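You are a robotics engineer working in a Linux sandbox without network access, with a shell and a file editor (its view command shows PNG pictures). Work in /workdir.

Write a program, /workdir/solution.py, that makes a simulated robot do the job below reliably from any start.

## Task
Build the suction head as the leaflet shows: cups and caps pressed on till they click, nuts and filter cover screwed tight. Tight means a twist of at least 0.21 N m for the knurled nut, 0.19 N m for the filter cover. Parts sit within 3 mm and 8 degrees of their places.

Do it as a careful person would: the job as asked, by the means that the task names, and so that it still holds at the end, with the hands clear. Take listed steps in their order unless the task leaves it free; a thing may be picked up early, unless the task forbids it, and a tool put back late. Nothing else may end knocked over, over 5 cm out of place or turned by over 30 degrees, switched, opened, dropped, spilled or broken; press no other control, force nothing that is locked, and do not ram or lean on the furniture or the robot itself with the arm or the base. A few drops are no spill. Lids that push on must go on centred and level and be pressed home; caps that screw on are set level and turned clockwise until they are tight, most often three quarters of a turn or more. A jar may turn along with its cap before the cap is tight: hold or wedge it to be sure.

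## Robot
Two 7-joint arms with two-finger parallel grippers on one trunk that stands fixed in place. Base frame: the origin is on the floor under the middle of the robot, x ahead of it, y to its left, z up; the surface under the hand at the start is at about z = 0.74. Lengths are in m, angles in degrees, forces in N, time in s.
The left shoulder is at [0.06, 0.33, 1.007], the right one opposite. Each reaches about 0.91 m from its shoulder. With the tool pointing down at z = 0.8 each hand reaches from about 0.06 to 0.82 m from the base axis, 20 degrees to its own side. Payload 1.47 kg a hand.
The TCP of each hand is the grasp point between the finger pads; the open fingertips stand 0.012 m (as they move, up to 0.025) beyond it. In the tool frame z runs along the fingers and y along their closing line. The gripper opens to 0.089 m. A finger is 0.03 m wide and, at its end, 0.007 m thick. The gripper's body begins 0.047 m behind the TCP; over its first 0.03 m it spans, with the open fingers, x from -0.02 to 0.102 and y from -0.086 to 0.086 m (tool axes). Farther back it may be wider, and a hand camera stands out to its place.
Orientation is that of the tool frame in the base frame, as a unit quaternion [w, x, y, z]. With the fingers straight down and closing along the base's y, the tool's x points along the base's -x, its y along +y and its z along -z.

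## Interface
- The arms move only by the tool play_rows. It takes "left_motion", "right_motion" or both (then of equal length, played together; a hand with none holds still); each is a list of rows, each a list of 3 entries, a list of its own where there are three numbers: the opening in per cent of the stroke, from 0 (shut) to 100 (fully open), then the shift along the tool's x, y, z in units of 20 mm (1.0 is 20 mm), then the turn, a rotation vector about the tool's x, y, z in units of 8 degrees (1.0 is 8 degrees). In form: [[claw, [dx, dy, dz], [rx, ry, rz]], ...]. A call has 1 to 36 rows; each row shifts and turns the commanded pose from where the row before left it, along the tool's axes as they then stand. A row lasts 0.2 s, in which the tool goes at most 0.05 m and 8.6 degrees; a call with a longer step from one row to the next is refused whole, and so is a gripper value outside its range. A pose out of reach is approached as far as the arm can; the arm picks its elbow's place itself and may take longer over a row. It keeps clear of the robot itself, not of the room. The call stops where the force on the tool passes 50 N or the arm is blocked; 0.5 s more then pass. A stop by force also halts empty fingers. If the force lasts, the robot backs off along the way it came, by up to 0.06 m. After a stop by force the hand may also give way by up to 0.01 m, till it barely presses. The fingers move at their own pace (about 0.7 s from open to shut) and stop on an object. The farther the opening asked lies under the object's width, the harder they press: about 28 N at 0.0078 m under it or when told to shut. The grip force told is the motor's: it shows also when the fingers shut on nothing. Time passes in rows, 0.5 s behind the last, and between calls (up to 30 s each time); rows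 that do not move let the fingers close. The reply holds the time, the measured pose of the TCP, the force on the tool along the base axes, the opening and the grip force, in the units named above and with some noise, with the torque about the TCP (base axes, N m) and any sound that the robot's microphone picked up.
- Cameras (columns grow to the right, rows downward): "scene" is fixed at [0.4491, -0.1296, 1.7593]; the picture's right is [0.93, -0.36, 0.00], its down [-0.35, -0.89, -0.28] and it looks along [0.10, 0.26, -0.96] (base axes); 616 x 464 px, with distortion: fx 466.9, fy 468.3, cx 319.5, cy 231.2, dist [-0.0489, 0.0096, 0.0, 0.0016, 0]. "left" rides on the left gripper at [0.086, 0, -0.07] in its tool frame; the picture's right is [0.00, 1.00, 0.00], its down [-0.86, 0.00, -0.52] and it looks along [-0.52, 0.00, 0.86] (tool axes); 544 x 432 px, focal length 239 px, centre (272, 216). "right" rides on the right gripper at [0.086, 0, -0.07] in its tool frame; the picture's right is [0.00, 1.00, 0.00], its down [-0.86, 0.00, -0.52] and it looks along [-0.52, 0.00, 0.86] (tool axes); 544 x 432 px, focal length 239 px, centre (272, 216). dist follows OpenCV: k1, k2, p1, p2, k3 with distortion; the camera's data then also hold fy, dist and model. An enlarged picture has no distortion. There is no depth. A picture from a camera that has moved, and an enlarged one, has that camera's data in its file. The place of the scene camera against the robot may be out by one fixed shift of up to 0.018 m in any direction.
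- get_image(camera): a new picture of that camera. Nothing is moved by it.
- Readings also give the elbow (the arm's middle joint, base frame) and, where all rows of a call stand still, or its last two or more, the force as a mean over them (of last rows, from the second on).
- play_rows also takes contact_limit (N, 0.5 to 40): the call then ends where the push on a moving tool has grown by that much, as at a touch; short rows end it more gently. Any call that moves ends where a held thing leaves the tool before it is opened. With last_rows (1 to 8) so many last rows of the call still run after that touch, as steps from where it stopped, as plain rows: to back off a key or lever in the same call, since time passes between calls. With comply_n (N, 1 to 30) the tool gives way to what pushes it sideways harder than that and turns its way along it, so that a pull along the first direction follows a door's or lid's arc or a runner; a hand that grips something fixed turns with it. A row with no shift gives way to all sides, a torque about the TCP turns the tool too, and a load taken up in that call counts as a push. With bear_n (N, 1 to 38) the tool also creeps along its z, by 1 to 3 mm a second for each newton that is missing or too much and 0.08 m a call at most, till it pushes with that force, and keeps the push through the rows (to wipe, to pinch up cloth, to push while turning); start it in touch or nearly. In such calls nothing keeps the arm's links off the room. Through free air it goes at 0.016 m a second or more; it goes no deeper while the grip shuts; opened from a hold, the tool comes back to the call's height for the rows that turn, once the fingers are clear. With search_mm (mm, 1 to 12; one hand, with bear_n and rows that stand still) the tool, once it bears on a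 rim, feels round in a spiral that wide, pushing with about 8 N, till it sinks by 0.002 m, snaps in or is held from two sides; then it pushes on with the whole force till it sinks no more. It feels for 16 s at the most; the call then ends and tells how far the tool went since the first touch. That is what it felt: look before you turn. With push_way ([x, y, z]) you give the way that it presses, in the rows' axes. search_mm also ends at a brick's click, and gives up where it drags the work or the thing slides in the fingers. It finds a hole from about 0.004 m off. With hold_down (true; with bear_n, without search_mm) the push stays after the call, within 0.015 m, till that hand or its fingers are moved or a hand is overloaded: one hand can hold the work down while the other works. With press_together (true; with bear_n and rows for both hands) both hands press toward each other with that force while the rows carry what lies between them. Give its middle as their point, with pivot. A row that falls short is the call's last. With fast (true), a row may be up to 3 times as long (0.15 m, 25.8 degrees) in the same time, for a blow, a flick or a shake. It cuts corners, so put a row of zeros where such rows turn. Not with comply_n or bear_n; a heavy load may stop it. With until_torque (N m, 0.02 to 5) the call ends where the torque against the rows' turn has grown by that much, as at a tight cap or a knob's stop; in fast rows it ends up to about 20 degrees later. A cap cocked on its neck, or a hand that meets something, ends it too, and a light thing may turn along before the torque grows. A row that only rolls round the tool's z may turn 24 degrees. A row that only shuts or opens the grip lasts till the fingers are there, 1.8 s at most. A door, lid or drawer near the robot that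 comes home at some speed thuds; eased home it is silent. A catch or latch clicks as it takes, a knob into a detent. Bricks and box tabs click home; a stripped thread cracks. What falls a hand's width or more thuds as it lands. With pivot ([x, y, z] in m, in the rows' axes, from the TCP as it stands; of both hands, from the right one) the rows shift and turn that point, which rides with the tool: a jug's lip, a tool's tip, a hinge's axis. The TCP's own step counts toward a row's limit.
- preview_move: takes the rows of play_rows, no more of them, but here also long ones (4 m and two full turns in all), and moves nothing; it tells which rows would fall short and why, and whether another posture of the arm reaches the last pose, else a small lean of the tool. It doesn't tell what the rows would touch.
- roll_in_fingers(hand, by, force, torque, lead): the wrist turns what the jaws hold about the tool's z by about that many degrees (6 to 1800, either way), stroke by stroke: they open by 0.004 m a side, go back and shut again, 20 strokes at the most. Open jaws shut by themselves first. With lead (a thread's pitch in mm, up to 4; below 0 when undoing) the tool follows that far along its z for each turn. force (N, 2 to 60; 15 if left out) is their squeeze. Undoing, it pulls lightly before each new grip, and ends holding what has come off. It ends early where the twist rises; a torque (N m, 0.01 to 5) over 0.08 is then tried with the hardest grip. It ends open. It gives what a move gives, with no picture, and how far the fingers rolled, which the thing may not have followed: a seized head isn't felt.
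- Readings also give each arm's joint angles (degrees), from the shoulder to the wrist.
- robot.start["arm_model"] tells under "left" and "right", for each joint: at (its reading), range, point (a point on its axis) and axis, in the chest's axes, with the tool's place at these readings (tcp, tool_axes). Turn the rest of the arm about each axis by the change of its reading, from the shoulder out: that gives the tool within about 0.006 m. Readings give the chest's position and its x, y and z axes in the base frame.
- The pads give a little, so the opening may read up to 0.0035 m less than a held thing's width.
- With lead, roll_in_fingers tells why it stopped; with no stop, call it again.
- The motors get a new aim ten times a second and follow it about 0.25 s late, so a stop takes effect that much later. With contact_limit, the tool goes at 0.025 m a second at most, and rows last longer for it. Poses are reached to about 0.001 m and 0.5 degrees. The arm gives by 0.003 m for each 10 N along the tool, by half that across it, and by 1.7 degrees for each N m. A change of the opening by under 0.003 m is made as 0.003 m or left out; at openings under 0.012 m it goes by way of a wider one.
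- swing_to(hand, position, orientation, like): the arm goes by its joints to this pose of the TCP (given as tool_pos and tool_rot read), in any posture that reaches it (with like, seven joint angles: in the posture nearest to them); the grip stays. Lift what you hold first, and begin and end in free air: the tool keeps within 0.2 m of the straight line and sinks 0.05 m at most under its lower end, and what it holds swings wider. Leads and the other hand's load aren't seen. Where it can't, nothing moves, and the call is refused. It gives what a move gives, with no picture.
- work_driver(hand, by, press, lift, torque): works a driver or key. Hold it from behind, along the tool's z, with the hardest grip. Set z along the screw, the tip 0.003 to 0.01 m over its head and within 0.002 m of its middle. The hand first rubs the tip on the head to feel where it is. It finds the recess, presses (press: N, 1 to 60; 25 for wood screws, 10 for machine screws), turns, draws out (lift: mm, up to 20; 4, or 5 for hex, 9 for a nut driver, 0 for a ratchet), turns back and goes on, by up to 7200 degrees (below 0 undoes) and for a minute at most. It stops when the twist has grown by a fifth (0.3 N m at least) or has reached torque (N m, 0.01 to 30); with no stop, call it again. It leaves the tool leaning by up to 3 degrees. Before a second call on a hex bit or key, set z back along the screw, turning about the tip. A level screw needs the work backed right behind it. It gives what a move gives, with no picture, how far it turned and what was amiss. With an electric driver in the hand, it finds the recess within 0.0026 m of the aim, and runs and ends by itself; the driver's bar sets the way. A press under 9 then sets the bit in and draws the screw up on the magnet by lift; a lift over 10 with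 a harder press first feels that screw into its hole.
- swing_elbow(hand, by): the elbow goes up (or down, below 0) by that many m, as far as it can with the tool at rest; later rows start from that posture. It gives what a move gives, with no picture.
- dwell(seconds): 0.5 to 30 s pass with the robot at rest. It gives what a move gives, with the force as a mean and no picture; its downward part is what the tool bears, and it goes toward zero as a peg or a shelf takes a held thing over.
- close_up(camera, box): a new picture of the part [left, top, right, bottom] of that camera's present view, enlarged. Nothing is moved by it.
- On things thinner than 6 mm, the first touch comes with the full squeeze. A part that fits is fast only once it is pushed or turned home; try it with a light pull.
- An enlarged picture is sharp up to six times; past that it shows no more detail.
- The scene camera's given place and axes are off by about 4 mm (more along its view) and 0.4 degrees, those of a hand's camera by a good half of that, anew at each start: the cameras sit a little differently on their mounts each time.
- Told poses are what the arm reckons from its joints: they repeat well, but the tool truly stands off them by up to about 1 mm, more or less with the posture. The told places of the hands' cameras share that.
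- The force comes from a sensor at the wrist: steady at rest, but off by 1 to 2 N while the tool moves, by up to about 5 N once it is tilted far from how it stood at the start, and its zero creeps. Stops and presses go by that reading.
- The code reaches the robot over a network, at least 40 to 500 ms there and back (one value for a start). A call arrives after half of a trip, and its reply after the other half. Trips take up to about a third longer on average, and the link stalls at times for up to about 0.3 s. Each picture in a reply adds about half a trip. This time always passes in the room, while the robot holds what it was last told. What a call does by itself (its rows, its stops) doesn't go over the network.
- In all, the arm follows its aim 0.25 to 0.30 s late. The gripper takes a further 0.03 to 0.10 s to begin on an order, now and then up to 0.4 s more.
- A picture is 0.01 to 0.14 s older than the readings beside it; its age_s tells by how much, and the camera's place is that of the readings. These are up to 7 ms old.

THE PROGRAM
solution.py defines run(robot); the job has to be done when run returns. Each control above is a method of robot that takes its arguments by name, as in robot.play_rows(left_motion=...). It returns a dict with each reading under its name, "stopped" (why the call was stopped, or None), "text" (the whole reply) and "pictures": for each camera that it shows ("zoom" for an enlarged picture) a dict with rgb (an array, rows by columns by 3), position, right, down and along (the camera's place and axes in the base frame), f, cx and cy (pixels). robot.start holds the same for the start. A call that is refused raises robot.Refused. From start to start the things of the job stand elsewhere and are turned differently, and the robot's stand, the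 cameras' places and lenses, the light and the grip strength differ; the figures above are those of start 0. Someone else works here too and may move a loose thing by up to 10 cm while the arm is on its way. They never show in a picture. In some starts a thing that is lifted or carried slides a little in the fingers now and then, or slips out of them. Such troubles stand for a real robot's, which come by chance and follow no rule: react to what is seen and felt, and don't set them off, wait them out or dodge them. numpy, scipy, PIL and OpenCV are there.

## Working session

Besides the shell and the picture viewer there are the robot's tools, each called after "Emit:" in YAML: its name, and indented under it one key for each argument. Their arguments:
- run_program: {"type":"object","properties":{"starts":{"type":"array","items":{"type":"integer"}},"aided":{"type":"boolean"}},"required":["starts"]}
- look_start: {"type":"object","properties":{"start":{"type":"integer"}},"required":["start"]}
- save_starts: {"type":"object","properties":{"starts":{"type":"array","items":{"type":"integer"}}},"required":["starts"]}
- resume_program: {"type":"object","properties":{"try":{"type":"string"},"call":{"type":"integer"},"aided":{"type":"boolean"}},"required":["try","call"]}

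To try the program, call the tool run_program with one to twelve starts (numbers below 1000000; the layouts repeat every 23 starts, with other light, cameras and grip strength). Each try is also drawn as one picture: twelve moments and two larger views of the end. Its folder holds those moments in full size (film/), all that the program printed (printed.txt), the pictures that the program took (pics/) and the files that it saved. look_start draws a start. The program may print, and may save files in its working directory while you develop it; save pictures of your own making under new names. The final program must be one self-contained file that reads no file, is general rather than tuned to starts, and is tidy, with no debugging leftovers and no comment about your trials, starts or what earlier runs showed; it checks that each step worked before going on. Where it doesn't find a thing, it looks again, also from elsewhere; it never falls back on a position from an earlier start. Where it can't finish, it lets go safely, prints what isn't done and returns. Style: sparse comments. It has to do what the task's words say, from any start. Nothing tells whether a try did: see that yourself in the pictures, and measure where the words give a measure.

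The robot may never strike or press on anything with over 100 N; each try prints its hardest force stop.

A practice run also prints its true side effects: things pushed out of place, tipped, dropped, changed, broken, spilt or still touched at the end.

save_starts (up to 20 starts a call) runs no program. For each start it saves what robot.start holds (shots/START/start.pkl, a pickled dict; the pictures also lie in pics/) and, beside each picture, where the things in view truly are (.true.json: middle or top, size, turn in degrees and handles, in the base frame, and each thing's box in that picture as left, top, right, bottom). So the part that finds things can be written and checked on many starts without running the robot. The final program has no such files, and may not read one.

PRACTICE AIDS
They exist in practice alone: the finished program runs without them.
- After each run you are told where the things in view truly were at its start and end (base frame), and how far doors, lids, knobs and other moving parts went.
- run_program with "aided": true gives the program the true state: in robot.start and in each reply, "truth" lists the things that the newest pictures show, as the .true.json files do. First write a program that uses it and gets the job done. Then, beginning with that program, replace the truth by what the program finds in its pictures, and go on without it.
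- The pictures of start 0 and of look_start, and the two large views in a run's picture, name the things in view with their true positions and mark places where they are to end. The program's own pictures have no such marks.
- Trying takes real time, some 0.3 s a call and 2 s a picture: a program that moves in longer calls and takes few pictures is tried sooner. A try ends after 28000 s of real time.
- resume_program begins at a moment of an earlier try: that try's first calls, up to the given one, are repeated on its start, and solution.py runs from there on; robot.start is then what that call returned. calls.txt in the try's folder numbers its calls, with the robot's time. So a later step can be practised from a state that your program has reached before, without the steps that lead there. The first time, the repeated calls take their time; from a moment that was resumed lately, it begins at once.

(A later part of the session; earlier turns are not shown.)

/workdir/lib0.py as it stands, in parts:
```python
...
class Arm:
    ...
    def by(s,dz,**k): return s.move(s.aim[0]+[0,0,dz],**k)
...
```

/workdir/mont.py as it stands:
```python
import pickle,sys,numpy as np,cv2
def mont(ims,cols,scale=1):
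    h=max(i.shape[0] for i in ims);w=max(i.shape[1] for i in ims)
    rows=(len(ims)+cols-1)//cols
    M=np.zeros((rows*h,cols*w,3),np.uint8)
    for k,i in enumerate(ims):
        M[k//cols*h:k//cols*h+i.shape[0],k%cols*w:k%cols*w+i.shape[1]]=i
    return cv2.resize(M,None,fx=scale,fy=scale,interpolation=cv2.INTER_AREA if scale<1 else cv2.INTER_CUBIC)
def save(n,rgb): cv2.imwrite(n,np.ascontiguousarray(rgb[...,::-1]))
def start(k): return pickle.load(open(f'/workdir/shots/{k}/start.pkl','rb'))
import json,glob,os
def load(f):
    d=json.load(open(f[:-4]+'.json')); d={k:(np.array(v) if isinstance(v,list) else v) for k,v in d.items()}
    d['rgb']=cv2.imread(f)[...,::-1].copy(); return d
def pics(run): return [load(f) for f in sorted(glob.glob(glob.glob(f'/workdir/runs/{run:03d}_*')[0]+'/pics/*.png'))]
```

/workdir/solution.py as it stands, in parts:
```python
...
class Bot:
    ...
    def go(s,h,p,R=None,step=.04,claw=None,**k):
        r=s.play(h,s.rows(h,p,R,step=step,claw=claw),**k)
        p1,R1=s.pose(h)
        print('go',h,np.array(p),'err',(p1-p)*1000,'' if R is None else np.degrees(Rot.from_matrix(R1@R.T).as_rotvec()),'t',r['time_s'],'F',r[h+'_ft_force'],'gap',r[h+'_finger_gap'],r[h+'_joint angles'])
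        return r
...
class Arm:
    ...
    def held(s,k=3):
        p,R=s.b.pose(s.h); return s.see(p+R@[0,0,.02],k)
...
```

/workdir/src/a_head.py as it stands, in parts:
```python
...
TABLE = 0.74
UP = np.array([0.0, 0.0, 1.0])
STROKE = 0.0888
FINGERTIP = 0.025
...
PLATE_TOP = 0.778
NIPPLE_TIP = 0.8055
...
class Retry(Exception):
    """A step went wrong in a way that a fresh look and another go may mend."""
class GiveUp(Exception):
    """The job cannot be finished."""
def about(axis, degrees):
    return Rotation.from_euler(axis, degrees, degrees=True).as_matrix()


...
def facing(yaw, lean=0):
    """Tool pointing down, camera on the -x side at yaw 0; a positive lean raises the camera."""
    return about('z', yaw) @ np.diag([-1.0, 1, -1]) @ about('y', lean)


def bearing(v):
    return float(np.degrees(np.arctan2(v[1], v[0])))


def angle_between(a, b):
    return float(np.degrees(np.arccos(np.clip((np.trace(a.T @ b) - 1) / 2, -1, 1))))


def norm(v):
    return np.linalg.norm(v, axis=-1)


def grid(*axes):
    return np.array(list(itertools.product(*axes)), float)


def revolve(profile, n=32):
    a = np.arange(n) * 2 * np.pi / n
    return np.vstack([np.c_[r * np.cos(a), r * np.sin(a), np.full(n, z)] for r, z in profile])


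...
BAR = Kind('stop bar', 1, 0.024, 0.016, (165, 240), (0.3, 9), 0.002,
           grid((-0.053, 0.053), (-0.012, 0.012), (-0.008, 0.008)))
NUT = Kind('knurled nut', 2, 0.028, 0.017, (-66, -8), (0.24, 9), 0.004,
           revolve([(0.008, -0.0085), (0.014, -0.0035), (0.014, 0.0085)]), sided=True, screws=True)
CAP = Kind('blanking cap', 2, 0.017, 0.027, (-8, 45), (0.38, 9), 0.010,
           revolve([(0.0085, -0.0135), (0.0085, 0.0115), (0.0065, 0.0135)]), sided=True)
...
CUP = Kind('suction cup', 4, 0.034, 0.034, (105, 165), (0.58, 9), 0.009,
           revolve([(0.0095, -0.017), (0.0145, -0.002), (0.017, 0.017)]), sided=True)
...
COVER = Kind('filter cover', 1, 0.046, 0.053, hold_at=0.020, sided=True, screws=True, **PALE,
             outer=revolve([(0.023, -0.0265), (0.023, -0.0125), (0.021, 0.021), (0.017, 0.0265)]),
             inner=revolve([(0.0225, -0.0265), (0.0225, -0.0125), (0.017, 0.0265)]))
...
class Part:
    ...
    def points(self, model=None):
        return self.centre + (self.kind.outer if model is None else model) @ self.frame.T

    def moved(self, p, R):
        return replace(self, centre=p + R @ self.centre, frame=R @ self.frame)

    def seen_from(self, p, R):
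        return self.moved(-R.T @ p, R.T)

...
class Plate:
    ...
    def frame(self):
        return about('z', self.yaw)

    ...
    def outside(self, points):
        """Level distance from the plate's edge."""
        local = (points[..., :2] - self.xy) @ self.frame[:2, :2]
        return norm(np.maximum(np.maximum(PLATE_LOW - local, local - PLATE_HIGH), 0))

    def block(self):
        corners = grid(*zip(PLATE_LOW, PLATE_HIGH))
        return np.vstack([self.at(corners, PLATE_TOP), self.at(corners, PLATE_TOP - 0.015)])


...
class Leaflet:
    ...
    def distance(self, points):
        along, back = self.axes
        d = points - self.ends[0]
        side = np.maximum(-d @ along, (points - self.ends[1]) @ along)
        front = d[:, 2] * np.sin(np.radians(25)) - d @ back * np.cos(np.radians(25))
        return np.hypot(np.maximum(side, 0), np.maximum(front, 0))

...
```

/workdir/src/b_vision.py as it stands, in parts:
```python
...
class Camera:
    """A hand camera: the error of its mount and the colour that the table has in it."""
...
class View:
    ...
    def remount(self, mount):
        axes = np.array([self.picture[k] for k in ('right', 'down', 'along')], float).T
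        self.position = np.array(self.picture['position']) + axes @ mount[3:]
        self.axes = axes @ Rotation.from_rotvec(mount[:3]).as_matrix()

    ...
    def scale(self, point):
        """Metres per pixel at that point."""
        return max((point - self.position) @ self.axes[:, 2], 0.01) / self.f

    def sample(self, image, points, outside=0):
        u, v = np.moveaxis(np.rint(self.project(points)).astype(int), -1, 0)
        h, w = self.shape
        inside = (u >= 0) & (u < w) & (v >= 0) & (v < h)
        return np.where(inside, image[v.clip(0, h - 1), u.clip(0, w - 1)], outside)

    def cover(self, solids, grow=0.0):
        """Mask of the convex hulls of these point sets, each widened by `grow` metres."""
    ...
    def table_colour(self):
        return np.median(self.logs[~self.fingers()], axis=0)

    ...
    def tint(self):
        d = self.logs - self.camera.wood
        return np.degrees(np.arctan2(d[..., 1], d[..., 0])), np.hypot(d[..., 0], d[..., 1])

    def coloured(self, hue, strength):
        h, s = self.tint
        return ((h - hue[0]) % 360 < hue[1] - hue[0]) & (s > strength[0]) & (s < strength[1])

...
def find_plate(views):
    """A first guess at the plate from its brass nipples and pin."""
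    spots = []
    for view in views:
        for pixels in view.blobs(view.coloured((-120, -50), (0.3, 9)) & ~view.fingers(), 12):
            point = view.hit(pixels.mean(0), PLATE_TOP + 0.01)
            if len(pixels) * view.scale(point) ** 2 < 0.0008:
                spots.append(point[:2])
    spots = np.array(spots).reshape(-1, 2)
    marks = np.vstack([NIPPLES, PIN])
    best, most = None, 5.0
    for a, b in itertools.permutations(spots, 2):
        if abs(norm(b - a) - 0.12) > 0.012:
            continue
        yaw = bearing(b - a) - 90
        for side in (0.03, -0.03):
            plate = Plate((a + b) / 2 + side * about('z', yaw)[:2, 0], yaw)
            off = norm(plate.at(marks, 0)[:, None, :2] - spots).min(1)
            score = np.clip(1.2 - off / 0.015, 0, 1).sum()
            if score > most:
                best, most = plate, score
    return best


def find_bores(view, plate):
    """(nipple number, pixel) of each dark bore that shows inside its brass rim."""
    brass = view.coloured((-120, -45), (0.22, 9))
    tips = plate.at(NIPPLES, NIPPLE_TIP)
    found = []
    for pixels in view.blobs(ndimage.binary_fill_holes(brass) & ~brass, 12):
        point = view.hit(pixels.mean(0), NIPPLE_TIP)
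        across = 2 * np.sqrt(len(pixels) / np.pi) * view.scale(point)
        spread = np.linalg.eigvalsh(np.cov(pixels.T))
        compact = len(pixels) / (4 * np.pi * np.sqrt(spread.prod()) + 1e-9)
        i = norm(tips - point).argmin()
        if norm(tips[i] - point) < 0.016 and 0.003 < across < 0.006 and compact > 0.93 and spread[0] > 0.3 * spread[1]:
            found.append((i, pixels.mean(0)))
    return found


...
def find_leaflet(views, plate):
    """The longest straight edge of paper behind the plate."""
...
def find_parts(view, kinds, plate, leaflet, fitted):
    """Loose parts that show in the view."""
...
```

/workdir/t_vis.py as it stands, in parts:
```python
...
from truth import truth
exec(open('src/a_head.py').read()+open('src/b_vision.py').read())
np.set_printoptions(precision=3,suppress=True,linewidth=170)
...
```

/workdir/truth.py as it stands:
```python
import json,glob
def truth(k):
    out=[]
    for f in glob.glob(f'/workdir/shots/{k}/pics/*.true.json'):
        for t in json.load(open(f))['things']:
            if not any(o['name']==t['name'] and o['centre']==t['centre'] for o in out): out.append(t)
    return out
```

```bash
cd /workdir && python - <<'EOF'
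s=open('src/b_vision.py').read()
old=s[s.index("    marks = np.vstack([NIPPLES, PIN])"):s.index("def find_bores")]
new='''    marks = np.vstack([NIPPLES, PIN])
    ends = grid((-0.04, -0.02, 0.02, 0.04), (-0.172, -0.16, 0.16, 0.172))
    metal = [view.coloured(**PALE) & ~view.fingers() for view in views]
    best, most = None, 5.0
    for a, b in itertools.permutations(spots, 2):
        if abs(norm(b - a) - 0.12) > 0.012:
            continue
        yaw = bearing(b - a) - 90
        for side in (0.03, -0.03):
            plate = Plate((a + b) / 2 + side * about('z', yaw)[:2, 0], yaw)
            off = norm(plate.at(marks, 0)[:, None, :2] - spots).min(1)
            shows = np.any([v.sample(m, plate.at(ends, PLATE_TOP)) for v, m in zip(views, metal)], axis=0)
            score = np.clip(1.2 - off / 0.015, 0, 1).sum() - 3 * np.mean(shows * np.sign(ends[:, 1]))
            if score > most:
                best, most = plate, score
    return best


'''
s=s.replace(old,new).replace('"""A first guess at the plate from its brass nipples and pin."""','"""A first guess at the plate from its brass nipples and its longer end."""')
open('src/b_vision.py','w').write(s)
EOF
cat > src/c_arm.py <<'EOF'
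# ---------------------------------------------------------------- moving

class Chain:
    """Kinematics of one arm."""

    def __init__(self, start, side):
        model = start['arm_model'][side]
        axes, chest = np.array(start['chest axes']).T, np.array(start['chest position'])
        self.sign = 1 if side == 'left' else -1
        self.shoulder = chest + axes @ (0.06, 0.33 * self.sign, 0)
        self.zero, self.limits = np.array(model['at']), np.array(model['range'])
        self.pivots = np.array(model['point']) @ axes.T + chest
        self.axes = np.array(model['axis']) @ axes.T
        self.axes /= norm(self.axes)[:, None]
        self.tcp = axes @ model['tcp'] + chest
        self.tool = Rotation.from_matrix(axes @ np.array(model['tool_axes']).T).as_matrix()

    def forward(self, q):
        turns = Rotation.from_rotvec(self.axes * np.radians(q - self.zero)[:, None]).as_matrix()
        R, t, pivots, axes = np.eye(3), np.zeros(3), [], []
        for turn, pivot, axis in zip(turns, self.pivots, self.axes):
            pivots.append(R @ pivot + t)
            axes.append(R @ axis)
            R, t = R @ turn, t + R @ (pivot - turn @ pivot)
        return R @ self.tcp + t, R @ self.tool, np.array(pivots), np.array(axes)

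    def stretch(self, p, R):
        """Distance from the shoulder to the wrist; the straight arm spans 0.649."""
        d = p - 0.269 * R[:, 2] - self.shoulder
        along = d @ R[:, 2]
        return np.hypot(along, norm(d - along * R[:, 2]) - 0.076)

    def solve(self, p, R, seed=None):
        """Joint angles with the elbow up and away from all limits, or None."""
        if seed is None:
            seed = np.array([-self.sign * bearing(p - 0.269 * R[:, 2] - self.shoulder), 20, 0, 90, 0, 70, 0])
            _, now, _, axes = self.forward(seed)
            seed[6] = bearing(now.T @ R[:, 0]) * np.sign(axes[6] @ now[:, 2])
        q, free = np.array(seed, float), [0, 1, 3, 4, 5, 6]
        for _ in range(40):
            at, now, pivots, axes = self.forward(q)
            error = np.r_[p - at, 0.3 * Rotation.from_matrix(R @ now.T).as_rotvec()]
            if norm(error) < 2e-4:
                q[6] = (q[6] + 180) % 360 - 180
                inside = (q > self.limits[:, 0] + 6).all() and (q < self.limits[:, 1] - 6).all()
                return q if inside and q[3] > 33 and abs(q[4]) < 110 else None
            J = np.vstack([np.cross(axes, at - pivots).T, 0.3 * axes.T])[:, free]
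            step = np.degrees(J.T @ np.linalg.solve(J @ J.T + 1e-4 * np.eye(6), error))
            q[free] += step * min(1, 25 / np.abs(step).max())
        return None


@lru_cache(maxsize=64)
def hand_shape(gap):
    """Points on the fingers, and on the rest of the hand, in the tool frame."""
    y, across = gap / 2, np.linspace(-0.015, 0.015, 5)
    finger = [grid(across, (y, y + 0.007), (FINGERTIP, 0.018)),
              grid(across, (y, y + 0.007, y + 0.0135), (0.011,)),
              grid(across, (y, y + 0.0135), (0.003, -0.005))]
    finger += [grid(across * 1.3, (y + out,), (z,)) for out, z in
               ((0.012, -0.009), (0.022, -0.011), (0.03, -0.02), (0.038, -0.03), (0.045, -0.04), (0.05, -0.048))]
    finger = np.vstack(finger)
    rest = [grid(np.linspace(-0.025, 0.025, 5), np.linspace(-0.053, 0.053, 9), (-0.042,)),
            grid((-0.031, 0.031), np.linspace(-0.053, 0.053, 7), (-0.07, -0.1)),
            grid((-0.058,), (-0.025, 0, 0.025), (-0.08, -0.1, -0.123)),
            [(x, side, z) for side in (-0.012, 0.012) for x, z in
             ((0.098, -0.065), (0.11, -0.085), (0.085, -0.075), (0.072, -0.085), (0.055, -0.105))],
            revolve([(0.042, -0.125), (0.042, -0.15), (0.042, -0.18), (0.055, -0.22), (0.06, -0.27)], 12)]
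    return np.vstack([finger, finger * (1, -1, 1)]), np.vstack(rest)


class Link:
    """The robot, its latest readings and the number of clicks heard so far."""

    def __init__(self, robot):
        self.robot, self.readings, self.clicks = robot, robot.start, 0

    def call(self, control, **arguments):
        reply = getattr(self.robot, control)(**arguments)
        if 'left_tool_pos' in reply:
            self.readings = reply
        heard = ' '.join(line for line in reply['text'].splitlines() if 'heard' in line)
        self.clicks += 'snap' in heard or 'click' in heard
        return reply


class Arm:
    def __init__(self, link, side):
        self.link, self.side = link, side
        self.chain = Chain(link.robot.start, side)
        self.camera = Camera()
        self.aim = self.pose
        self.opening = STROKE
        self.load = None        # the held part, in the tool frame
        self.plate = None       # the plate as this arm's own readings place it
        self.parked = False

    def read(self, name):
        return np.array(self.link.readings[f'{self.side}_{name}'], float)

    @property
    def pose(self):
        w, x, y, z = self.read('tool_rot')
        return self.read('tool_pos'), Rotation.from_quat([x, y, z, w]).as_matrix()

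    @property
    def gap(self):
        return float(self.read('finger_gap'))

    @property
    def holding(self):
        return self.gap > 0.008 and self.read('finger_force') > 3

    def check_load(self):
        if self.load is not None and not self.holding:
            name, self.load = self.load.kind.name, None
            raise Retry(f'the {name} slipped out of the fingers')

    def play(self, steps, **options):
        claw = float(np.clip(100 * self.opening / STROKE, 0, 100))
        rows = [[claw, (np.asarray(shift) / 0.02).tolist(), (np.degrees(turn) / 8).tolist()] for shift, turn in steps]
        return self.link.call('play_rows', **{f'{self.side}_motion': rows}, **options)

    def move(self, p, R=None, step=0.025, **options):
        """A straight move; tells whether it ran to its end."""
        p0, R0 = self.aim
        R = R0 if R is None else R
        turn = Rotation.from_matrix(R0.T @ R).as_rotvec()
        n = int(np.clip(np.ceil(max(norm(p - p0) / step, np.degrees(norm(turn)) / 7)), 1, 36))
        frames = [R0 @ Rotation.from_rotvec(turn * i / n).as_matrix() for i in range(n)]
        reply = self.play([(frame.T @ (p - p0) / n, turn / n) for frame in frames], **options)
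        self.aim = self.pose if reply['stopped'] else (np.array(p), R)
        self.check_load()
        return not reply['stopped']

    def go(self, p, R=None):
        """A move through free air that makes sure it arrives."""
        R = self.aim[1] if R is None else R
        for _ in range(3):
            if not self.move(p, R):
                raise Retry('the arm met something on its way')
            at, now = self.pose
            if norm(at - p) < 0.0013 and angle_between(now, R) < 0.8:
                return
            self.aim = at, now
        if norm(at - p) > 0.004:
            raise Retry('the arm falls short of its aim')

    def lift(self, by):
        self.move(self.aim[0] + by * UP)
        if norm(self.pose[0] - self.aim[0]) > 0.0015:
            self.aim = self.pose

    def feel(self, p, limit=4.0, step=0.003):
        """Moves toward p till it gets there (True) or something is truly in the way."""
        for again in range(5):
            before = self.pose[0]
            if self.move(p, step=step, contact_limit=limit):
                return True
            if again and norm(self.pose[0] - before) < 0.0008:
                break
            step = 0.002
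        return False

    def grip(self, opening):
        self.opening = opening
        self.play([(np.zeros(3), np.zeros(3))])

    def bear(self, force, rows=6, **options):
        down = self.pose[1].T @ -UP
        self.play([(np.zeros(3), np.zeros(3))] * rows, bear_n=force, push_way=down.tolist(), **options)
        self.aim = self.pose
        self.check_load()

    def swing(self, p, R, q):
        x, y, z, w = Rotation.from_matrix(R).as_quat()
        reply = self.link.call('swing_to', hand=self.side, position=p.tolist(), orientation=[w, x, y, z],
                               like=q.tolist())
        self.aim = self.pose if reply['stopped'] else (np.array(p), R)
        self.parked = False
        self.check_load()
        if reply['stopped']:
            raise Retry('the arm met something on its way')

    def roll(self, **arguments):
        reply = self.link.call('roll_in_fingers', hand=self.side, **arguments)
        self.aim, self.opening = self.pose, self.gap
        return abs(reply.get('fingers rolled', 0)), 'twist' in reply['text']

    def look(self, point=None, zoom=2.0):
        """The whole picture, or an enlarged one around a point."""
        p, R = self.pose
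        if point is None:
            picture = self.link.call('get_image', camera=self.side)['pictures'][self.side]
        else:
            d = (R.T @ (point - p) - CAMERA) @ CAMERA_AXES
            size = np.array([544, 432])
            half = size / 2 / zoom
            middle = np.clip(size / 2 + 239 * d[:2] / max(d[2], 0.01), half, size - half)
            box = np.clip([middle - half, middle + half], 0, size).ravel().tolist()
            picture = self.link.call('close_up', camera=self.side, box=box)['pictures']['zoom']
        return View(picture, self.camera, (p, R), self.gap)


EOF
cat > src/d_plan.py <<'EOF'
# ---------------------------------------------------------------- planning

YAWS = range(0, 360, 15)
HOVER = 0.06
MARGIN = 0.006      # beside each finger, when they are open round a part


@dataclass
class Seat:
    kind: Kind
    xy: np.ndarray          # on the plate
    home: float             # height of the part's underside when it is fitted
    rests: float            # where it gets to without being pressed or turned
    rim: float              # where it would stop if it missed
    over: float             # top of what it has to pass over

    def part(self, plate, bottom=None):
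        bottom = self.home if bottom is None else bottom
        return Part(self.kind, plate.at(self.xy, bottom + self.kind.height / 2), plate.frame)


SEATS = (
    [Seat(BAR, STUDS.mean(0), 0.778, 0.778, PIN_TIP, PIN_TIP)]
    + [Seat(NUT, xy, 0.794, 0.7996, PIN_TIP, PIN_TIP) for xy in STUDS]
    + [Seat(CAP, xy, 0.783, 0.785, NIPPLE_TIP, NIPPLE_TIP) for xy in NIPPLES[:2]]
    + [Seat(RING, xy, 0.783, 0.783, NIPPLE_TIP, NIPPLE_TIP) for xy in NIPPLES[2:]]
    + [Seat(CUP, xy, 0.795, 0.798, NIPPLE_TIP, NIPPLE_TIP) for xy in NIPPLES[2:]]
    + [Seat(FILTER, PIN, 0.787, 0.787, PIN_TIP, PIN_TIP),
       Seat(COVER, PIN, 0.7785, 0.7845, 0.787, 0.821)])


@dataclass
class Pose:
    arm: Arm
    p: np.ndarray
    R: np.ndarray
    cost: float = 0.0
    gap: float = 0.0
    part: Part = None       # the part where it is taken or put
    load: Part = None       # the same part in the tool frame
    carry: np.ndarray = None    # a tool orientation in which the load is the way up that it is to be put


class Bench:
    """What is known to stand on the table."""

    def __init__(self):
        self.plate = self.leaflet = None
        self.loose, self.fitted, self.overviews = [], [], []

    def missing(self):
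        known = [part.kind for part in self.loose + self.fitted]
        return [kind for kind in KINDS if known.count(kind) < kind.count]

    def in_sight(self, view, part):
        others = [other.points() for other in self.loose + self.fitted if other is not part]
        solids = others + ([self.plate.block()] if part.bottom < TABLE + 0.01 else [])
        hidden = view.fingers() | view.cover(solids, 0.002)
        return not view.sample(hidden, part.points(), True).any()

    def update(self, view, kinds=KINDS):
        """Brings the loose parts in line with a view; returns those that it shows."""
        found = find_parts(view, kinds, self.plate, self.leaflet, self.fitted)
        sharp = [part for part in self.loose if part.kind in kinds and view.scale(part.centre) < 0.001]
        gone = [part for part in sharp if self.in_sight(view, part)]
        shown = []
        for new in sorted(found, key=lambda part: part.doubt):
            near = [old for old in self.loose if norm(old.centre - new.centre) < 0.45 * (old.kind.width + new.kind.width)]
            old = min(near, key=lambda part: part.doubt, default=None)
            if old in shown or old and old.kind is not new.kind and old.doubt < new.doubt:
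                continue
            if old and old.kind is new.kind and new.doubt > 1.5 * old.doubt \
                    and norm(old.centre - new.centre) < 2 * new.doubt + 0.001:
                new = old
            self.loose = [part for part in self.loose if part not in near] + [new]
            shown.append(new)
        self.loose = [part for part in self.loose if part in shown or part not in gone]
        return shown

    def obstacles(self, without=None):
        posts = [post for part in self.loose + self.fitted if part is not without for post in part.posts()]
        for marks, radius, top in ((NIPPLES, 0.005, NIPPLE_TIP), (NIPPLES, 0.0098, 0.783), (STUDS, 0.004, PIN_TIP),
                                   ([PIN], 0.004, PIN_TIP), ([PIN], 0.018, 0.787),
                                   ([(0, PLATE_LOW[1])], 0.02, 0.76)):
            posts += [(x, y, radius, top) for x, y, _ in self.plate.at(marks, 0)]
        return np.array(posts)

    def distances(self, points, posts):
        """From a set of points to the plate, the leaflet and each post near by."""
        low, high = points.min(0), points.max(0)
        posts = posts[((posts[:, :2] > low[:2] - 0.05) & (posts[:, :2] < high[:2] + 0.05)).all(1)]
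        beside = np.maximum(norm(points[:, None, :2] - posts[:, :2]) - posts[:, 2], 0)
        to_posts = np.hypot(beside, np.maximum(points[:, 2:] - posts[:, 3], 0)).min(0)
        to_plate = np.hypot(self.plate.outside(points), np.maximum(points[:, 2] - PLATE_TOP, 0)).min()
        to_leaflet = self.leaflet.distance(points).min() - 0.003 if self.leaflet else 1.0
        return np.r_[to_posts, to_plate, to_leaflet]

    def crowding(self, pose, posts):
        """A cost for how close the hand comes to things; infinite where it would touch."""
        fingers, rest = (pose.p + points @ pose.R.T for points in hand_shape(round(pose.gap, 3)))
        room = np.r_[self.distances(fingers, posts), self.distances(rest, posts) - 0.006]
        if room.min() < 0.0012 or rest[:, 2].min() < TABLE + 0.01:
            return np.inf
        return 3 * (np.clip(1 - room / 0.012, 0, 1) ** 2).sum()

    def is_table(self, xy):
        ring = np.array([*xy, TABLE]) + revolve([(0.07, 0)], 16)
        return np.any([view.sample(view.tint[1] < 0.2, ring) for view in self.overviews], axis=0).mean() > 0.8


def grasp_pose(arm, part, yaw, lean, turn=0, side_lean=0, endwise=False):
    """Fingers round a resting part, which is to be put down after leaning `turn` degrees more."""
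    kind = part.kind
    level = facing(yaw, lean)
    R = Rotation.from_rotvec(facing(yaw)[:, 0] * np.radians(side_lean)).as_matrix() @ level
    width = np.ptp(part.points() @ level[:, 1])
    gap = min(width + 2 * MARGIN, STROKE)
    tips = grid((-0.015, 0.015), (-gap / 2 - 0.007, gap / 2 + 0.007), (FINGERTIP,))
    p = part.centre - R @ (-0.012 * np.clip(lean / 45, -1, 1), 0, FINGERTIP)
    p[2] = part.bottom + (0.0018 if part.lying or side_lean else kind.hold_at) - (tips @ R[2]).min()
    carry = facing(yaw, lean + turn)
    if turn:
        up = (carry @ R.T)[2]
        spare = ((p + tips @ R.T) @ up).min() - (part.points() @ up).min()
        p += up * (0.0025 - spare)
        if part.lying:
            p += up * min((R.T @ (part.centre - p))[2] * -1 + FINGERTIP + 0.002, 0) / abs(R[:, 2] @ up)
    load = part.seen_from(p, R)
    load.frame = level.T @ part.frame
    cost = abs(lean) / 10 + abs(side_lean) / 3 + 2 * endwise
    return Pose(arm, p, R, cost, gap, part, load, carry)


class Planner:
    def __init__(self, bench, arms):
        self.bench, self.arms = bench, arms
        self.barred = []

    def ranked(self, poses, without=None, sight=False):
        """Those of the poses that are clear and in reach, from above too; the best first."""
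        posts = self.bench.obstacles(without)
        rated = []
        for pose in poses:
            arm = pose.arm
            stretch = max(arm.chain.stretch(pose.p + rise * UP, pose.R) for rise in (0, HOVER))
            if stretch > 0.648 or any(side == arm.side and norm(p - pose.p) < 0.02 and angle_between(R, pose.R) < 20
                                      for side, p, R in self.barred):
                continue
            p, R = arm.aim
            there = norm(p - pose.p - HOVER * UP) < 0.03 and angle_between(R, pose.R) < 7
            pose.cost += self.bench.crowding(pose, posts) + max(stretch - 0.62, 0) * 50 + max(0.25 - stretch, 0) * 20 \
                + angle_between(R, pose.R) / 400 + 0.3 * arm.parked - 0.5 * there
            if sight and pose.cost < np.inf:
                ray = np.linspace(pose.part.centre, pose.p + HOVER * UP + pose.R @ CAMERA, 16)[1:9]
                pose.cost += 2 * np.clip(1 - self.bench.distances(ray, posts).min() / pose.part.kind.width, 0, 1)
            if pose.cost < np.inf:
                rated.append(pose)
        for pose in sorted(rated, key=lambda pose: pose.cost):
            low = pose.arm.chain.solve(pose.p, pose.R)
            high = None if low is None else pose.arm.chain.solve(pose.p + HOVER * UP, pose.R, low)
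            if high is not None and np.abs(high - low).max() < 35:
                yield pose

    def best(self, poses, **options):
        return next(self.ranked(poses, **options), None)

    @staticmethod
    def square_yaws(part):
        """Tool yaws at which the fingers close across the part."""
        if part.kind is BAR or part.lying:
            yaw = bearing(part.frame[:, 0 if part.kind is BAR else 2])
            return [yaw, yaw + 180]
        return YAWS

    def seat_pose(self, arm, load, carry, seat):
        goal = seat.part(arm.plate)
        if seat.kind is BAR:
            yaw = arm.plate.yaw - bearing(carry @ load.frame[:, 0])
            yaws = [yaw, yaw + 180]
        else:
            yaws = YAWS
        gap = np.ptp(load.points()[:, 1]) + 0.01
        frames = [about('z', yaw) @ carry for yaw in yaws]
        return self.best(Pose(arm, goal.centre - R @ load.centre, R, 0, gap, goal, load, carry) for R in frames)

    def grasp_to_fit(self, part, seat):
        """A grasp from which the part can go straight onto its seat."""
        found = []
        for leans in ((0,),) if part.kind.screws else ((0,), (6, -6), (12, -12), (18,)):
            for arm, lean in itertools.product(self.arms, leans):
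                grasp = self.best((grasp_pose(arm, part, yaw, lean) for yaw in self.square_yaws(part)),
                                  without=part, sight=True)
                place = grasp and self.seat_pose(arm, grasp.load, grasp.carry, seat)
                if place:
                    found.append((grasp.cost + place.cost, grasp))
            if found and leans != (0,):
                break
        return min(found, key=lambda entry: entry[0])[1] if found else None

    def grasp_to_turn(self, part):
        """A grasp from which a quarter turn stands the part up, or lays an upturned one down."""
        poses = []
        for arm, yaw in itertools.product(self.arms, self.square_yaws(part)):
            for lean, turn in ((60, -90), (53, -90), (-30, 90), (-37, 90)):
                pose = grasp_pose(arm, part, yaw, lean, turn)
                pose.cost = 1.0 * (turn > 0) + 0.5 * (lean in (53, -37))
                if not (part.lying and part.kind.sided) or (pose.carry @ pose.load.frame)[2, 2] > 0.5:
                    poses.append(pose)
        return self.best(poses, without=part, sight=True)

    def grasp_to_shift(self, part):
        """Any grasp that gets the part to a better place."""
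        poses = []
        for arm, yaw, lean in itertools.product(self.arms, self.square_yaws(part), (0, 10, -10, 20, -20, 30, -30, 38, 46, 54)):
            poses.append(grasp_pose(arm, part, yaw, lean))
            if part.kind is BAR:
                poses += [grasp_pose(arm, part, yaw, lean, side_lean=side) for side in (-13, -7, 7, 13)]
            elif part.lying:
                poses.append(grasp_pose(arm, part, yaw + 90, lean, endwise=True))
        return self.best(poses, without=part, sight=True)

    def grasp_onward(self, part, seat):
        return self.grasp_to_fit(part, seat) if part.ready else self.grasp_to_turn(part)

    def spots(self, start, seat):
        """Free places on the table, handy to the seat; the best first."""
        goal = self.bench.plate.at(seat.xy, TABLE)
        helper = min(self.arms, key=lambda arm: norm(arm.chain.shoulder - goal))
        posts = self.bench.obstacles()
        rated = []
        for spot in grid(np.arange(0.3, 0.7, 0.025), np.arange(-0.5, 0.51, 0.025), (TABLE,)):
            reach = norm((spot - helper.chain.shoulder)[:2])
            room = min((norm(posts[:, :2] - spot[:2]) - posts[:, 2]).min(), self.bench.plate.outside(spot) - 0.02)
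            if 0.33 < reach < 0.66 and room > (0.075 if seat.kind is BAR else 0.04):
                rated.append((norm(spot - start) + norm(spot - goal) + 2 * abs(reach - 0.5) - 8 * min(room, 0.1), spot))
        chosen = []
        for _, spot in sorted(rated, key=lambda entry: entry[0]):
            if all(norm(spot - other) > 0.045 for other in chosen) and self.bench.is_table(spot[:2]):
                chosen.append(spot)
                yield spot

    def table_pose(self, arm, load, carry, seat, start):
        """Where to put a held part down so that the next step is possible."""
        gap = min(np.ptp(load.points()[:, 1]) + 2 * MARGIN, STROKE)
        fingers = hand_shape(round(gap, 3))[0]
        fallback = None
        for spot in itertools.islice(self.spots(start, seat), 12):
            poses = []
            for yaw in range(0, 360, 30):
                R = about('z', yaw) @ carry
                p = spot - R @ load.centre
                p[2] = TABLE - min((load.points() @ R[2]).min(), (fingers @ R[2]).min())
                poses.append(Pose(arm, p, R, 0, gap, load.moved(p, R), load, carry))
            for pose in itertools.islice(self.ranked(poses), 12 if poses[0].part.lying else 2):
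                fallback = fallback or pose
                onward = self.grasp_onward(pose.part, seat)
                if onward and (onward.cost < 1.6 or pose.part.ready and onward.cost < 3):
                    return pose
                if onward and not hasattr(fallback, 'good'):
                    fallback, pose.good = pose, True
        return fallback


EOF
python -c "
from mont import *
print(start(0)['arm_model']['left']['range'],start(0)['arm_model']['right']['range'])
print(np.array([start(k)['chest position'] for k in range(23)]).std(0))"
```

```text
[[-175.0, 175.0], [-116.0, 118.0], [-175.0, 175.0], [-3.0, 181.0], [-175.0, 175.0], [-95.0, 178.0], [-175.0, 175.0]] [[-175.0, 175.0], [-116.0, 118.0], [-175.0, 175.0], [-3.0, 181.0], [-175.0, 175.0], [-95.0, 178.0], [-175.0, 175.0]]
[1.17632602e-04 1.02150784e-04 9.74145935e-05]
```

```bash
cd /workdir && python - <<'EOF'
s=open('src/d_plan.py').read()
old=s[s.index("        fallback = None\n"):]
new='''        options = []
        for spot in itertools.islice(self.spots(start, seat), 10):
            poses = []
            for yaw in range(0, 360, 30):
                R = about('z', yaw) @ carry
                p = spot - R @ load.centre
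                p[2] = TABLE - min((load.points() @ R[2]).min(), (fingers @ R[2]).min())
                poses.append(Pose(arm, p, R, 0, gap, load.moved(p, R), load, carry))
            for pose in itertools.islice(self.ranked(poses), 12 if poses[0].part.lying else 2):
                onward = self.grasp_onward(pose.part, seat)
                pose.cost += onward.cost if onward else 100
                options.append(pose)
                if pose.cost < 2:
                    return pose
        return min(options, key=lambda pose: pose.cost, default=None)


'''
s=s.replace(old,new)
s=s.replace("            p += up * min((R.T @ (part.centre - p))[2] * -1 + FINGERTIP + 0.002, 0) / abs(R[:, 2] @ up)",
"            beyond = (part.centre - p) @ R[:, 2] - FINGERTIP - 0.002\n            p -= up * max(beyond, 0) / abs(R[:, 2] @ up)")
open('src/d_plan.py','w').write(s)
EOF
cat > src/e_job.py <<'EOF'
# ---------------------------------------------------------------- the job

TIGHT = {NUT: 0.21, COVER: 0.19}    # N m
PITCH = {NUT: 1.0, COVER: 2.0}      # mm


class Job:
    def __init__(self, robot):
        self.link = Link(robot)
        self.arms = [Arm(self.link, side) for side in ('left', 'right')]
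        self.bench = Bench()
        self.planner = Planner(self.bench, self.arms)
        self.todo = list(SEATS)
        self.searches = 0

    # Getting about

    def headroom(self, arm, path):
        shape = np.vstack([*hand_shape(round(max(arm.gap, arm.opening), 2))] + ([arm.load.points()] if arm.load else []))
        posts = self.bench.obstacles() if self.bench.plate else None
        room = np.inf
        for q in path:
            p, R = arm.chain.forward(q)[:2]
            points = p + shape @ R.T
            low = points[:, 2].min()
            room = min(room, low - 0.86 if posts is None else min(low - TABLE - 0.01, self.bench.distances(points, posts).min()))
        return room

    def travel(self, arm, p, R):
        """Takes the hand to a pose in free air, rising on the way as far as needed."""
        p0, R0 = arm.pose
        if norm(p - p0) < 0.03 and angle_between(R, R0) < 8:
            return arm.go(p, R)
        for level in min(p0[2], p[2]) + np.array([0, 0.02, 0.04, 0.06, 0.09, 0.12, 0.16, 0.2]):
            start, end = (at + max(level - at[2], 0) * UP for at in (p0, p))
            q0, q1 = arm.read('joint angles'), arm.chain.solve(end, R)
            if level > p0[2]:
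                q0 = arm.chain.solve(start, R0, q0)
            if q0 is None or q1 is None or self.headroom(arm, np.linspace(q0, q1, 25)[1:-1]) < 0.018:
                continue
            if level > p0[2]:
                arm.go(start)
            try:
                arm.swing(end, R, q1)
            except self.link.robot.Refused:
                continue
            return arm.go(p, R) if level > p[2] else None
        self.retreat(arm)
        p0, R0 = arm.pose
        q = arm.chain.solve(p + 0.03 * UP, R)
        try:
            if q is not None and self.headroom(arm, np.linspace(arm.read('joint angles'), q, 25)[1:-1]) > 0.012:
                arm.swing(p + 0.03 * UP, R, q)
                return arm.go(p, R)
        except self.link.robot.Refused:
            pass
        self.planner.barred.append((arm.side, p - HOVER * UP, R))
        raise Retry('no clear way leads there')

    def retreat(self, arm):
        """Up and toward the shoulder, where the arm is free to swing."""
        p, R = arm.pose
        arm.aim = p, R
        out = (p - arm.chain.shoulder) * (1, 1, 0)
        arm.move(p + np.clip(0.9 - p[2], 0, 0.06) * UP)
        arm.move(p - out * max(1 - 0.55 / norm(out), 0) + max(0.98 - p[2], 0) * UP)
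        arm.aim = arm.pose

    def park(self, arm):
        if not arm.parked:
            self.travel(arm, np.array([0.3, 0.6 * arm.chain.sign, 1.02]), facing(180))
            arm.parked = True

    def use(self, arm):
        for other in self.arms:
            if other is not arm:
                self.park(other)

    def gaze(self, arm, point, turn, distance, zoom):
        """A view of a point, with the camera turned by `turn` from the far side of the hand."""
        out = point - arm.chain.shoulder
        for tilt in range(0, 50, 6):
            R = about('z', bearing(out)) @ about('y', -tilt) @ facing(180 + turn)
            p = point - R @ (0.02, 0, distance)
            if arm.chain.stretch(p, R) < 0.635 and arm.chain.solve(p, R) is not None \
                    and self.bench.crowding(Pose(arm, p, R, gap=STROKE), self.bench.obstacles()) < 0.01:
                self.use(arm)
                self.travel(arm, p, R)
                return arm.look(point if zoom > 1 else None, zoom)
        return None

    # Finding things

    def overview(self, arm, shift=(0, 0)):
        self.use(arm)
        if arm.opening < STROKE:
            arm.grip(STROKE)
        views = []
        for x, lean in ((0.46, 14), (0.68, 31)):
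            self.travel(arm, np.array([x + shift[0], (0.2 + shift[1]) * arm.chain.sign, 1.02]), facing(180, lean))
            views.append(arm.look())
        if arm.camera.wood is None:
            arm.camera.wood = views[0].table_colour()
        return views

    def calibrate(self, arm):
        sightings = []
        for turn in (-135, -45, 45, 135, 90, 0, -90):
            view = self.gaze(arm, self.bench.plate.at((0, 0), NIPPLE_TIP), turn, 0.11, 2)
            bores = find_bores(view, self.bench.plate) if view else []
            if len(bores) >= 3:
                sightings.append((view, bores))
            if len(sightings) >= 4:
                mount, plate, error = calibrate(sightings, self.bench.plate)
                if error < 0.7:
                    arm.camera.mount, arm.camera.slack = mount, 0.0015
                    arm.plate = self.bench.plate = plate
                    return
        raise GiveUp('the nipples of the plate cannot be made out')

    def get_bearings(self):
        views = []
        for shift in ((0, 0), (0.03, -0.12), (-0.04, 0.12)):
            for arm in self.arms:
                views += self.overview(arm, shift)
            self.bench.plate = find_plate(views)
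            if self.bench.plate:
                break
        else:
            raise GiveUp('the plate is not to be found')
        self.bench.overviews = views
        self.bench.leaflet = find_leaflet(views, self.bench.plate)
        for arm in self.arms[::-1]:
            self.calibrate(arm)
        for view in views:
            view.remount(view.camera.mount)
        self.bench.leaflet = find_leaflet(views, self.bench.plate)
        for view in views:
            self.bench.update(view)

    def search(self, wanted):
        """Looks over the table, from new places each time, till nothing is missing."""
        self.searches += 1
        shift = ((0, 0), (0.03, -0.1), (-0.04, 0.12))[self.searches % 3]
        arms = sorted(self.arms, key=lambda arm: arm.parked)
        for arm in arms:
            for view in self.overview(arm, shift):
                self.bench.update(view)
            if not self.bench.missing():
                return
        if wanted not in self.bench.missing():
            return
        places = [self.bench.plate.at((0, y), PLATE_TOP) for y in (0.07, -0.1)]
        for point in places + list(grid((0.42, 0.75), (0.4, 0.13, -0.13, -0.4), (TABLE,))):
            arm = min(self.arms, key=lambda arm: norm(arm.chain.shoulder - point))
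            view = self.gaze(arm, point, (0, 80, -80)[self.searches % 3], 0.17, 1)
            if view:
                self.bench.update(view)
            if wanted not in self.bench.missing():
                return

    # Handling

    def choose(self, seat):
        """The next grasp toward filling the seat, and whether it leads straight there."""
        goal = self.bench.plate.at(seat.xy, TABLE)
        parts = sorted((part for part in self.bench.loose if part.kind is seat.kind),
                       key=lambda part: (not part.ready, norm(part.centre - goal)))
        for part in parts:
            grasp = self.planner.grasp_onward(part, seat)
            if grasp:
                return grasp, part.ready
        grasps = [grasp for grasp in map(self.planner.grasp_to_shift, parts) if grasp]
        return min(grasps, key=lambda grasp: grasp.cost, default=None), False

    def approach(self, seat):
        """Hovers over a part till a fresh look agrees with the planned grasp."""
        checked = None
        for _ in range(10):
            grasp, direct = self.choose(seat)
            if grasp is None:
                self.planner.barred.clear()
                self.search(seat.kind)
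                raise Retry(f'no {seat.kind.name} was found where it can be taken')
            arm, hover = grasp.arm, grasp.p + HOVER * UP
            if grasp.part is checked and norm(arm.aim[0] - hover) < 0.02 and angle_between(arm.aim[1], grasp.R) < 15:
                return grasp, direct
            self.use(arm)
            if arm.opening < STROKE:
                arm.grip(STROKE)
            self.travel(arm, hover, grasp.R)
            shown = self.bench.update(arm.look(grasp.part.centre, 1.5 if seat.kind is BAR else 2))
            checked = next((part for part in shown if part.kind is seat.kind
                            and norm(part.centre - grasp.part.centre) < 0.02), None)
            if checked is None:
                print(f'The {seat.kind.name} is not where it was; looking again.')
                self.bench.loose = [part for part in self.bench.loose if part is not grasp.part]
                arm.lift(0.08)
                self.bench.update(arm.look())
                if self.bench.missing():
                    self.search(seat.kind)
        raise Retry(f'the {seat.kind.name} cannot be made out from close by')

    def take(self, grasp):
        arm, part = grasp.arm, grasp.part
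        arm.opening = grasp.gap
        arm.go(grasp.p + (part.points()[:, 2].max() - part.bottom + 0.008) * UP, grasp.R)
        arm.grip(grasp.gap)
        self.bench.loose.remove(part)
        if not arm.feel(grasp.p, 5, 0.004) and arm.pose[0][2] > grasp.p[2] + 0.002:
            arm.lift(HOVER)
            raise Retry(f'the fingers met something on their way down to the {part.kind.name}')
        arm.grip(0.026 if part.kind is CUP else 0)
        width = grasp.gap - 2 * MARGIN
        if not (arm.holding and -0.007 - 0.004 * (part.kind is CUP) < arm.gap - width < 0.003):
            arm.grip(grasp.gap)
            arm.lift(HOVER)
            raise Retry(f'the fingers did not close on the {part.kind.name}')
        arm.load = replace(grasp.load, centre=part.seen_from(*arm.pose).centre * (1, 0, 1))
        arm.lift(HOVER)
        self.inspect(arm)

    def inspect(self, arm):
        p, R = arm.pose
        view = arm.look(p + R @ arm.load.centre, 3 if arm.load.kind.width < 0.04 else 2.5)
        note('held', arm, view)

    def let_go(self, arm, gap):
        arm.load = None
        arm.grip(gap)
        arm.lift(HOVER)

    def put_down(self, arm, carry, seat):
        pose = self.planner.table_pose(arm, arm.load, carry, seat, arm.pose[0] * (1, 1, 0) + TABLE * UP)
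        if pose is None:
            raise GiveUp('there is no free place to put a part down')
        self.travel(arm, pose.p + HOVER * UP, pose.R)
        arm.go(pose.p + 0.01 * UP)
        arm.feel(pose.p - 0.006 * UP, 3.5, 0.002)
        part = arm.load.moved(*arm.pose)
        self.bench.loose.append(replace(part, centre=part.centre + (TABLE - part.bottom) * UP, doubt=0.01))
        self.let_go(arm, pose.gap)

    # Fitting

    def insert(self, pose, seat):
        """Lowers the held part onto its seat as far as it goes by itself."""
        arm = pose.arm

        def level(bottom):
            return pose.p + (bottom - seat.home) * UP

        def entered():
            return arm.pose[0][2] < level(seat.rests + min(0.004, 0.6 * (seat.rim - seat.rests)))[2]

        self.travel(arm, level(max(seat.over + 0.022, seat.home + 0.045)), pose.R)
        self.inspect(arm)
        arm.go(level(seat.over + 0.005))
        arm.feel(level(seat.rests - 0.0025), 4, 0.003)
        if not entered():
            print(f'The {seat.kind.name} has not found its seat; feeling for it.')
            arm.bear(9, search_mm=5)
            if not entered():
                arm.feel(np.append(arm.pose[0][:2], level(seat.rests - 0.0025)[2]), 6, 0.002)
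        if not entered():
            arm.lift(HOVER)
            raise Retry(f'the {seat.kind.name} does not go onto its seat')

    def push_home(self, arm, home, clicks, most):
        """Pushes down in small steps till the click, giving way to the sides."""
        rest = arm.read('ft_force')
        while self.link.clicks == clicks and arm.aim[0][2] > home - 0.0003 * most:
            force = arm.read('ft_force') - rest
            if force[2] > most:
                break
            arm.move(arm.aim[0] + np.append(np.clip(force[:2] * 0.00012, -0.0006, 0.0006), -0.0015))
        arm.move(np.append(arm.aim[0][:2], max(arm.pose[0][2], arm.aim[0][2])))
        return self.link.clicks > clicks

    def press(self, pose, seat, clicks):
        arm = pose.arm
        arm.grip(0)
        clicked = self.push_home(arm, pose.p[2], clicks, 24)
        self.let_go(arm, pose.gap)
        if clicked:
            return
        print(f'The {seat.kind.name} has not clicked; pressing it from above.')
        gap = 0.022 if seat.kind is CUP else 0.0
        arm.grip(gap)
        lean = np.sign(np.round(pose.R[2, 0], 2))
        top = arm.plate.at(seat.xy, seat.home + seat.kind.height) - pose.R @ (-0.015 * lean, 0, FINGERTIP)
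        arm.go(top + 0.018 * UP)
        arm.feel(top - 0.001 * UP, 4, 0.002)
        clicked = self.push_home(arm, top[2], clicks, 34)
        arm.lift(0.04)
        if not clicked:
            raise Retry(f'the {seat.kind.name} does not click')

    def twist(self, arm, goal):
        """Turns on with a full grip in small steps; gives the largest torque that was held."""
        arm.move(arm.aim[0], arm.aim[1] @ about('z', -12))
        arm.aim = arm.pose
        rest = arm.read('torque')[2]
        arm.grip(0)
        torque = most = 0.0
        for _ in range(12):
            arm.move(arm.aim[0], arm.aim[1] @ about('z', max(0.3, 4 * (goal - torque))))
            torque = arm.read('torque')[2] - rest
            most = max(most, torque)
            if most >= goal:
                break
        return most

    def screw(self, pose, seat):
        arm, kind = pose.arm, seat.kind
        arm.load = None
        needed = 360 * (seat.rests - seat.home) * 1000 / PITCH[kind]
        turned = torque = 0.0
        while turned < needed + 1200 and torque < 1.15 * TIGHT[kind]:
            by, rose = arm.roll(by=float(np.clip(needed + 200 - turned, 300, 1800)), torque=TIGHT[kind] + 0.05,
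                                lead=PITCH[kind])
            turned += max(by, 100)
            if rose or turned > needed + 150:
                torque = self.twist(arm, TIGHT[kind] + 0.06)
                arm.grip(pose.gap + 0.004)
        arm.lift(HOVER)
        print(f'The {kind.name} took {turned:.0f} degrees and {torque:.2f} N m.')
        if torque < 1.15 * TIGHT[kind]:
            raise Retry(f'the {kind.name} does not tighten')

    def fit(self, grasp, seat):
        arm = grasp.arm
        pose = self.planner.seat_pose(arm, arm.load, grasp.carry, seat)
        if pose is None:
            raise Retry(f'the {seat.kind.name} is not held so that it can be fitted')
        clicks = self.link.clicks
        self.insert(pose, seat)
        if seat.kind.screws:
            self.screw(pose, seat)
        elif seat.kind in (CAP, CUP):
            self.press(pose, seat, clicks)
        else:
            self.let_go(arm, pose.gap)
        part = seat.part(arm.plate)
        view = arm.look(part.centre, 1.5 if seat.kind is BAR else 3)
        note('seated', arm, view, part)
        self.bench.fitted.append(part)

    def fill(self, seat):
        setbacks = 0
        for _ in range(20):
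            grasp = None
            try:
                grasp, direct = self.approach(seat)
                self.take(grasp)
                if direct:
                    return self.fit(grasp, seat)
                self.put_down(grasp.arm, grasp.carry, seat)
            except Retry as setback:
                print(f'Setback: {setback}.')
                setbacks += 1
                if setbacks > 7:
                    break
                self.recover(grasp, seat)
        raise GiveUp(f'the {seat.kind.name} could not be fitted')

    def recover(self, grasp, seat):
        try:
            if grasp and grasp.arm.load:
                return self.put_down(grasp.arm, grasp.carry, seat)
            if grasp:
                grasp.arm.grip(STROKE)
                grasp.arm.lift(max(0.92 - grasp.arm.pose[0][2], 0.02))
                self.bench.update(grasp.arm.look())
                if self.bench.missing():
                    self.search(seat.kind)
        except Retry as setback:
            print(f'Setback: {setback}.')

    def build(self):
        self.get_bearings()
        if self.bench.missing():
            self.search(None)
        while self.todo:
            self.fill(self.todo[0])
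            print(f'Fitted: {self.todo.pop(0).kind.name}.')

    def clear_off(self):
        for arm in self.arms:
            try:
                if arm.load:
                    self.put_down(arm, arm.pose[1], self.todo[0])
                self.park(arm)
            except (Retry, GiveUp, self.link.robot.Refused) as trouble:
                print(f'The {arm.side} hand stays where it is: {trouble}.')


def run(robot):
    job = Job(robot)
    try:
        job.build()
    except (GiveUp, Retry, robot.Refused) as trouble:
        print(f'Stopping: {trouble}.')
    job.clear_off()
    if job.todo:
        print('Not done: ' + ', '.join(seat.kind.name for seat in job.todo) + '.')
    else:
        print('The suction head is built.')
EOF
cat > src/z_dev.py <<'EOF'


# ---- development logging
import pickle, traceback, builtins, re, time as _time
np.set_printoptions(precision=4, suppress=True, linewidth=200)
_log = open('log.txt', 'w'); _rec = []; _state = {'pic': 2}
def L(*a): builtins.print(*a, file=_log, flush=True)
def print(*a):
    L('##', *a)
    if not str(a[0]).startswith('Fitted'): builtins.print('[%d]' % _state.get('n', 0), *a)
def note(tag, arm, view, part=None):
    _rec.append((tag, view.number, arm.side, arm.load and (arm.load.kind.name, arm.load.centre, arm.load.frame), part and (part.kind.name, part.centre, part.frame)))
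_call = Link.call
def _logged(self, control, **k):
    _state['n'] = _state.get('n', 0) + 1
    try: r = _call(self, control, **k)
    except Exception as e:
        L(_state['n'], control, 'REFUSED', e); raise
    h = k.get('hand') or k.get('camera') or ('left' if 'left_motion' in k else 'right')
    who = '<'.join(f.name for f in traceback.extract_stack()[-2:-6:-1])
    if 'left_tool_pos' in r:
        ex = [l[:110] for l in r['text'].split('\n') if not re.match(r'(time_s|left_|right_|chest|.* joints allow)', l)]
        L(_state['n'], 't%.0f' % r['time_s'], h[0], who, np.array(r[h + '_tool_pos']), 'F', r[h + '_ft_force'], 'Tz', r[h + '_torque'][2], 'g', r[h + '_finger_gap'], r[h + '_finger_force'],
          np.round(r[h + '_joint angles']).astype(int).tolist() if control != 'play_rows' else '', ex or '')
    else:
        _state['pic'] += 1; L(_state['n'], h[0], who, 'pic', _state['pic'])
    return r
Link.call = _logged
_vi = View.__init__
def _vinit(self, picture, camera, tool, gap):
    _vi(self, picture, camera, tool, gap); self.number = _state['pic']
    _rec.append(('view', self.number, 'left' if camera is _state['job'].arms[0].camera else 'right', tool, gap))
View.__init__ = _vinit
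def _desc(p): return '%s %s up%.1f d%.1f' % (p.kind.name.split()[-1], p.centre, p.frame[2, 2], p.doubt * 1e3)
_up = Bench.update
def _update(self, view, *a, **k):
    s = _up(self, view, *a, **k); L('  seen in', view.number, '; '.join(map(_desc, s)), 'missing', [k.name for k in self.missing()]); return s
Bench.update = _update
_ch = Job.choose
def _choose(self, seat):
    t = _time.process_time(); g, d = _ch(self, seat)
    L('  plan', g and (g.arm.side, _desc(g.part), g.p, 'toolz', g.R[:, 2].round(2), 'cost %.1f' % g.cost), d, '%.1fs' % (_time.process_time() - t)); return g, d
Job.choose = _choose
_ji = Job.__init__
def _jinit(self, robot): _state['job'] = self; _ji(self, robot)
Job.__init__ = _jinit
_run = run
def run(robot):
    try: _run(robot)
    except Exception: L(traceback.format_exc()); builtins.print(traceback.format_exc()[-900:])
    j = _state['job']
    pickle.dump(dict(rec=_rec, cams={a.side: (a.camera.mount, a.camera.wood, a.plate and (a.plate.xy, a.plate.yaw)) for a in j.arms}, leaflet=j.bench.leaflet and j.bench.leaflet.ends), open('rec.pkl', 'wb'))
    for a in j.arms: L(a.side, a.camera.mount, a.plate)
EOF
cat > mk.sh <<'EOF'
cd /workdir; cat src/a_head.py src/b_vision.py src/c_arm.py src/d_plan.py src/e_job.py > core.py
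if [ "$1" = final ]; then cp core.py solution.py; else cat core.py src/z_dev.py $1 > solution.py; fi; python -c "import ast;ast.parse(open('solution.py').read())"
EOF
cat > only_survey.py <<'EOF'
def _build(self):
    self.get_bearings(); builtins.print(self.bench.plate, [k.name for k in self.bench.missing()], len(self.bench.loose)); self.todo=[]
Job.build=_build
Job.clear_off=lambda s:None
EOF
sh mk.sh only_survey.py; python t_vis.py 3 7 15 18 19 | cut -c1-60
```

```text
3 [ 0.594 -0.026] 0.1 [ 0.816 -0.157  0.886  0.272] 1.8s 14 
7 [ 0.598 -0.025] -2.7 [ 0.855 -0.328  0.859  0.109] 1.4s 15
15 [ 0.6   -0.025] -0.1 [ 0.829 -0.303  0.812  0.133] 1.9s 1
18 [0.595 0.075] 0.1 [ 0.853 -0.102  0.867  0.337] 1.3s 15 e
19 [0.595 0.022] 0.8 [ 0.853 -0.172  0.837  0.257] 1.3s 15 e
```

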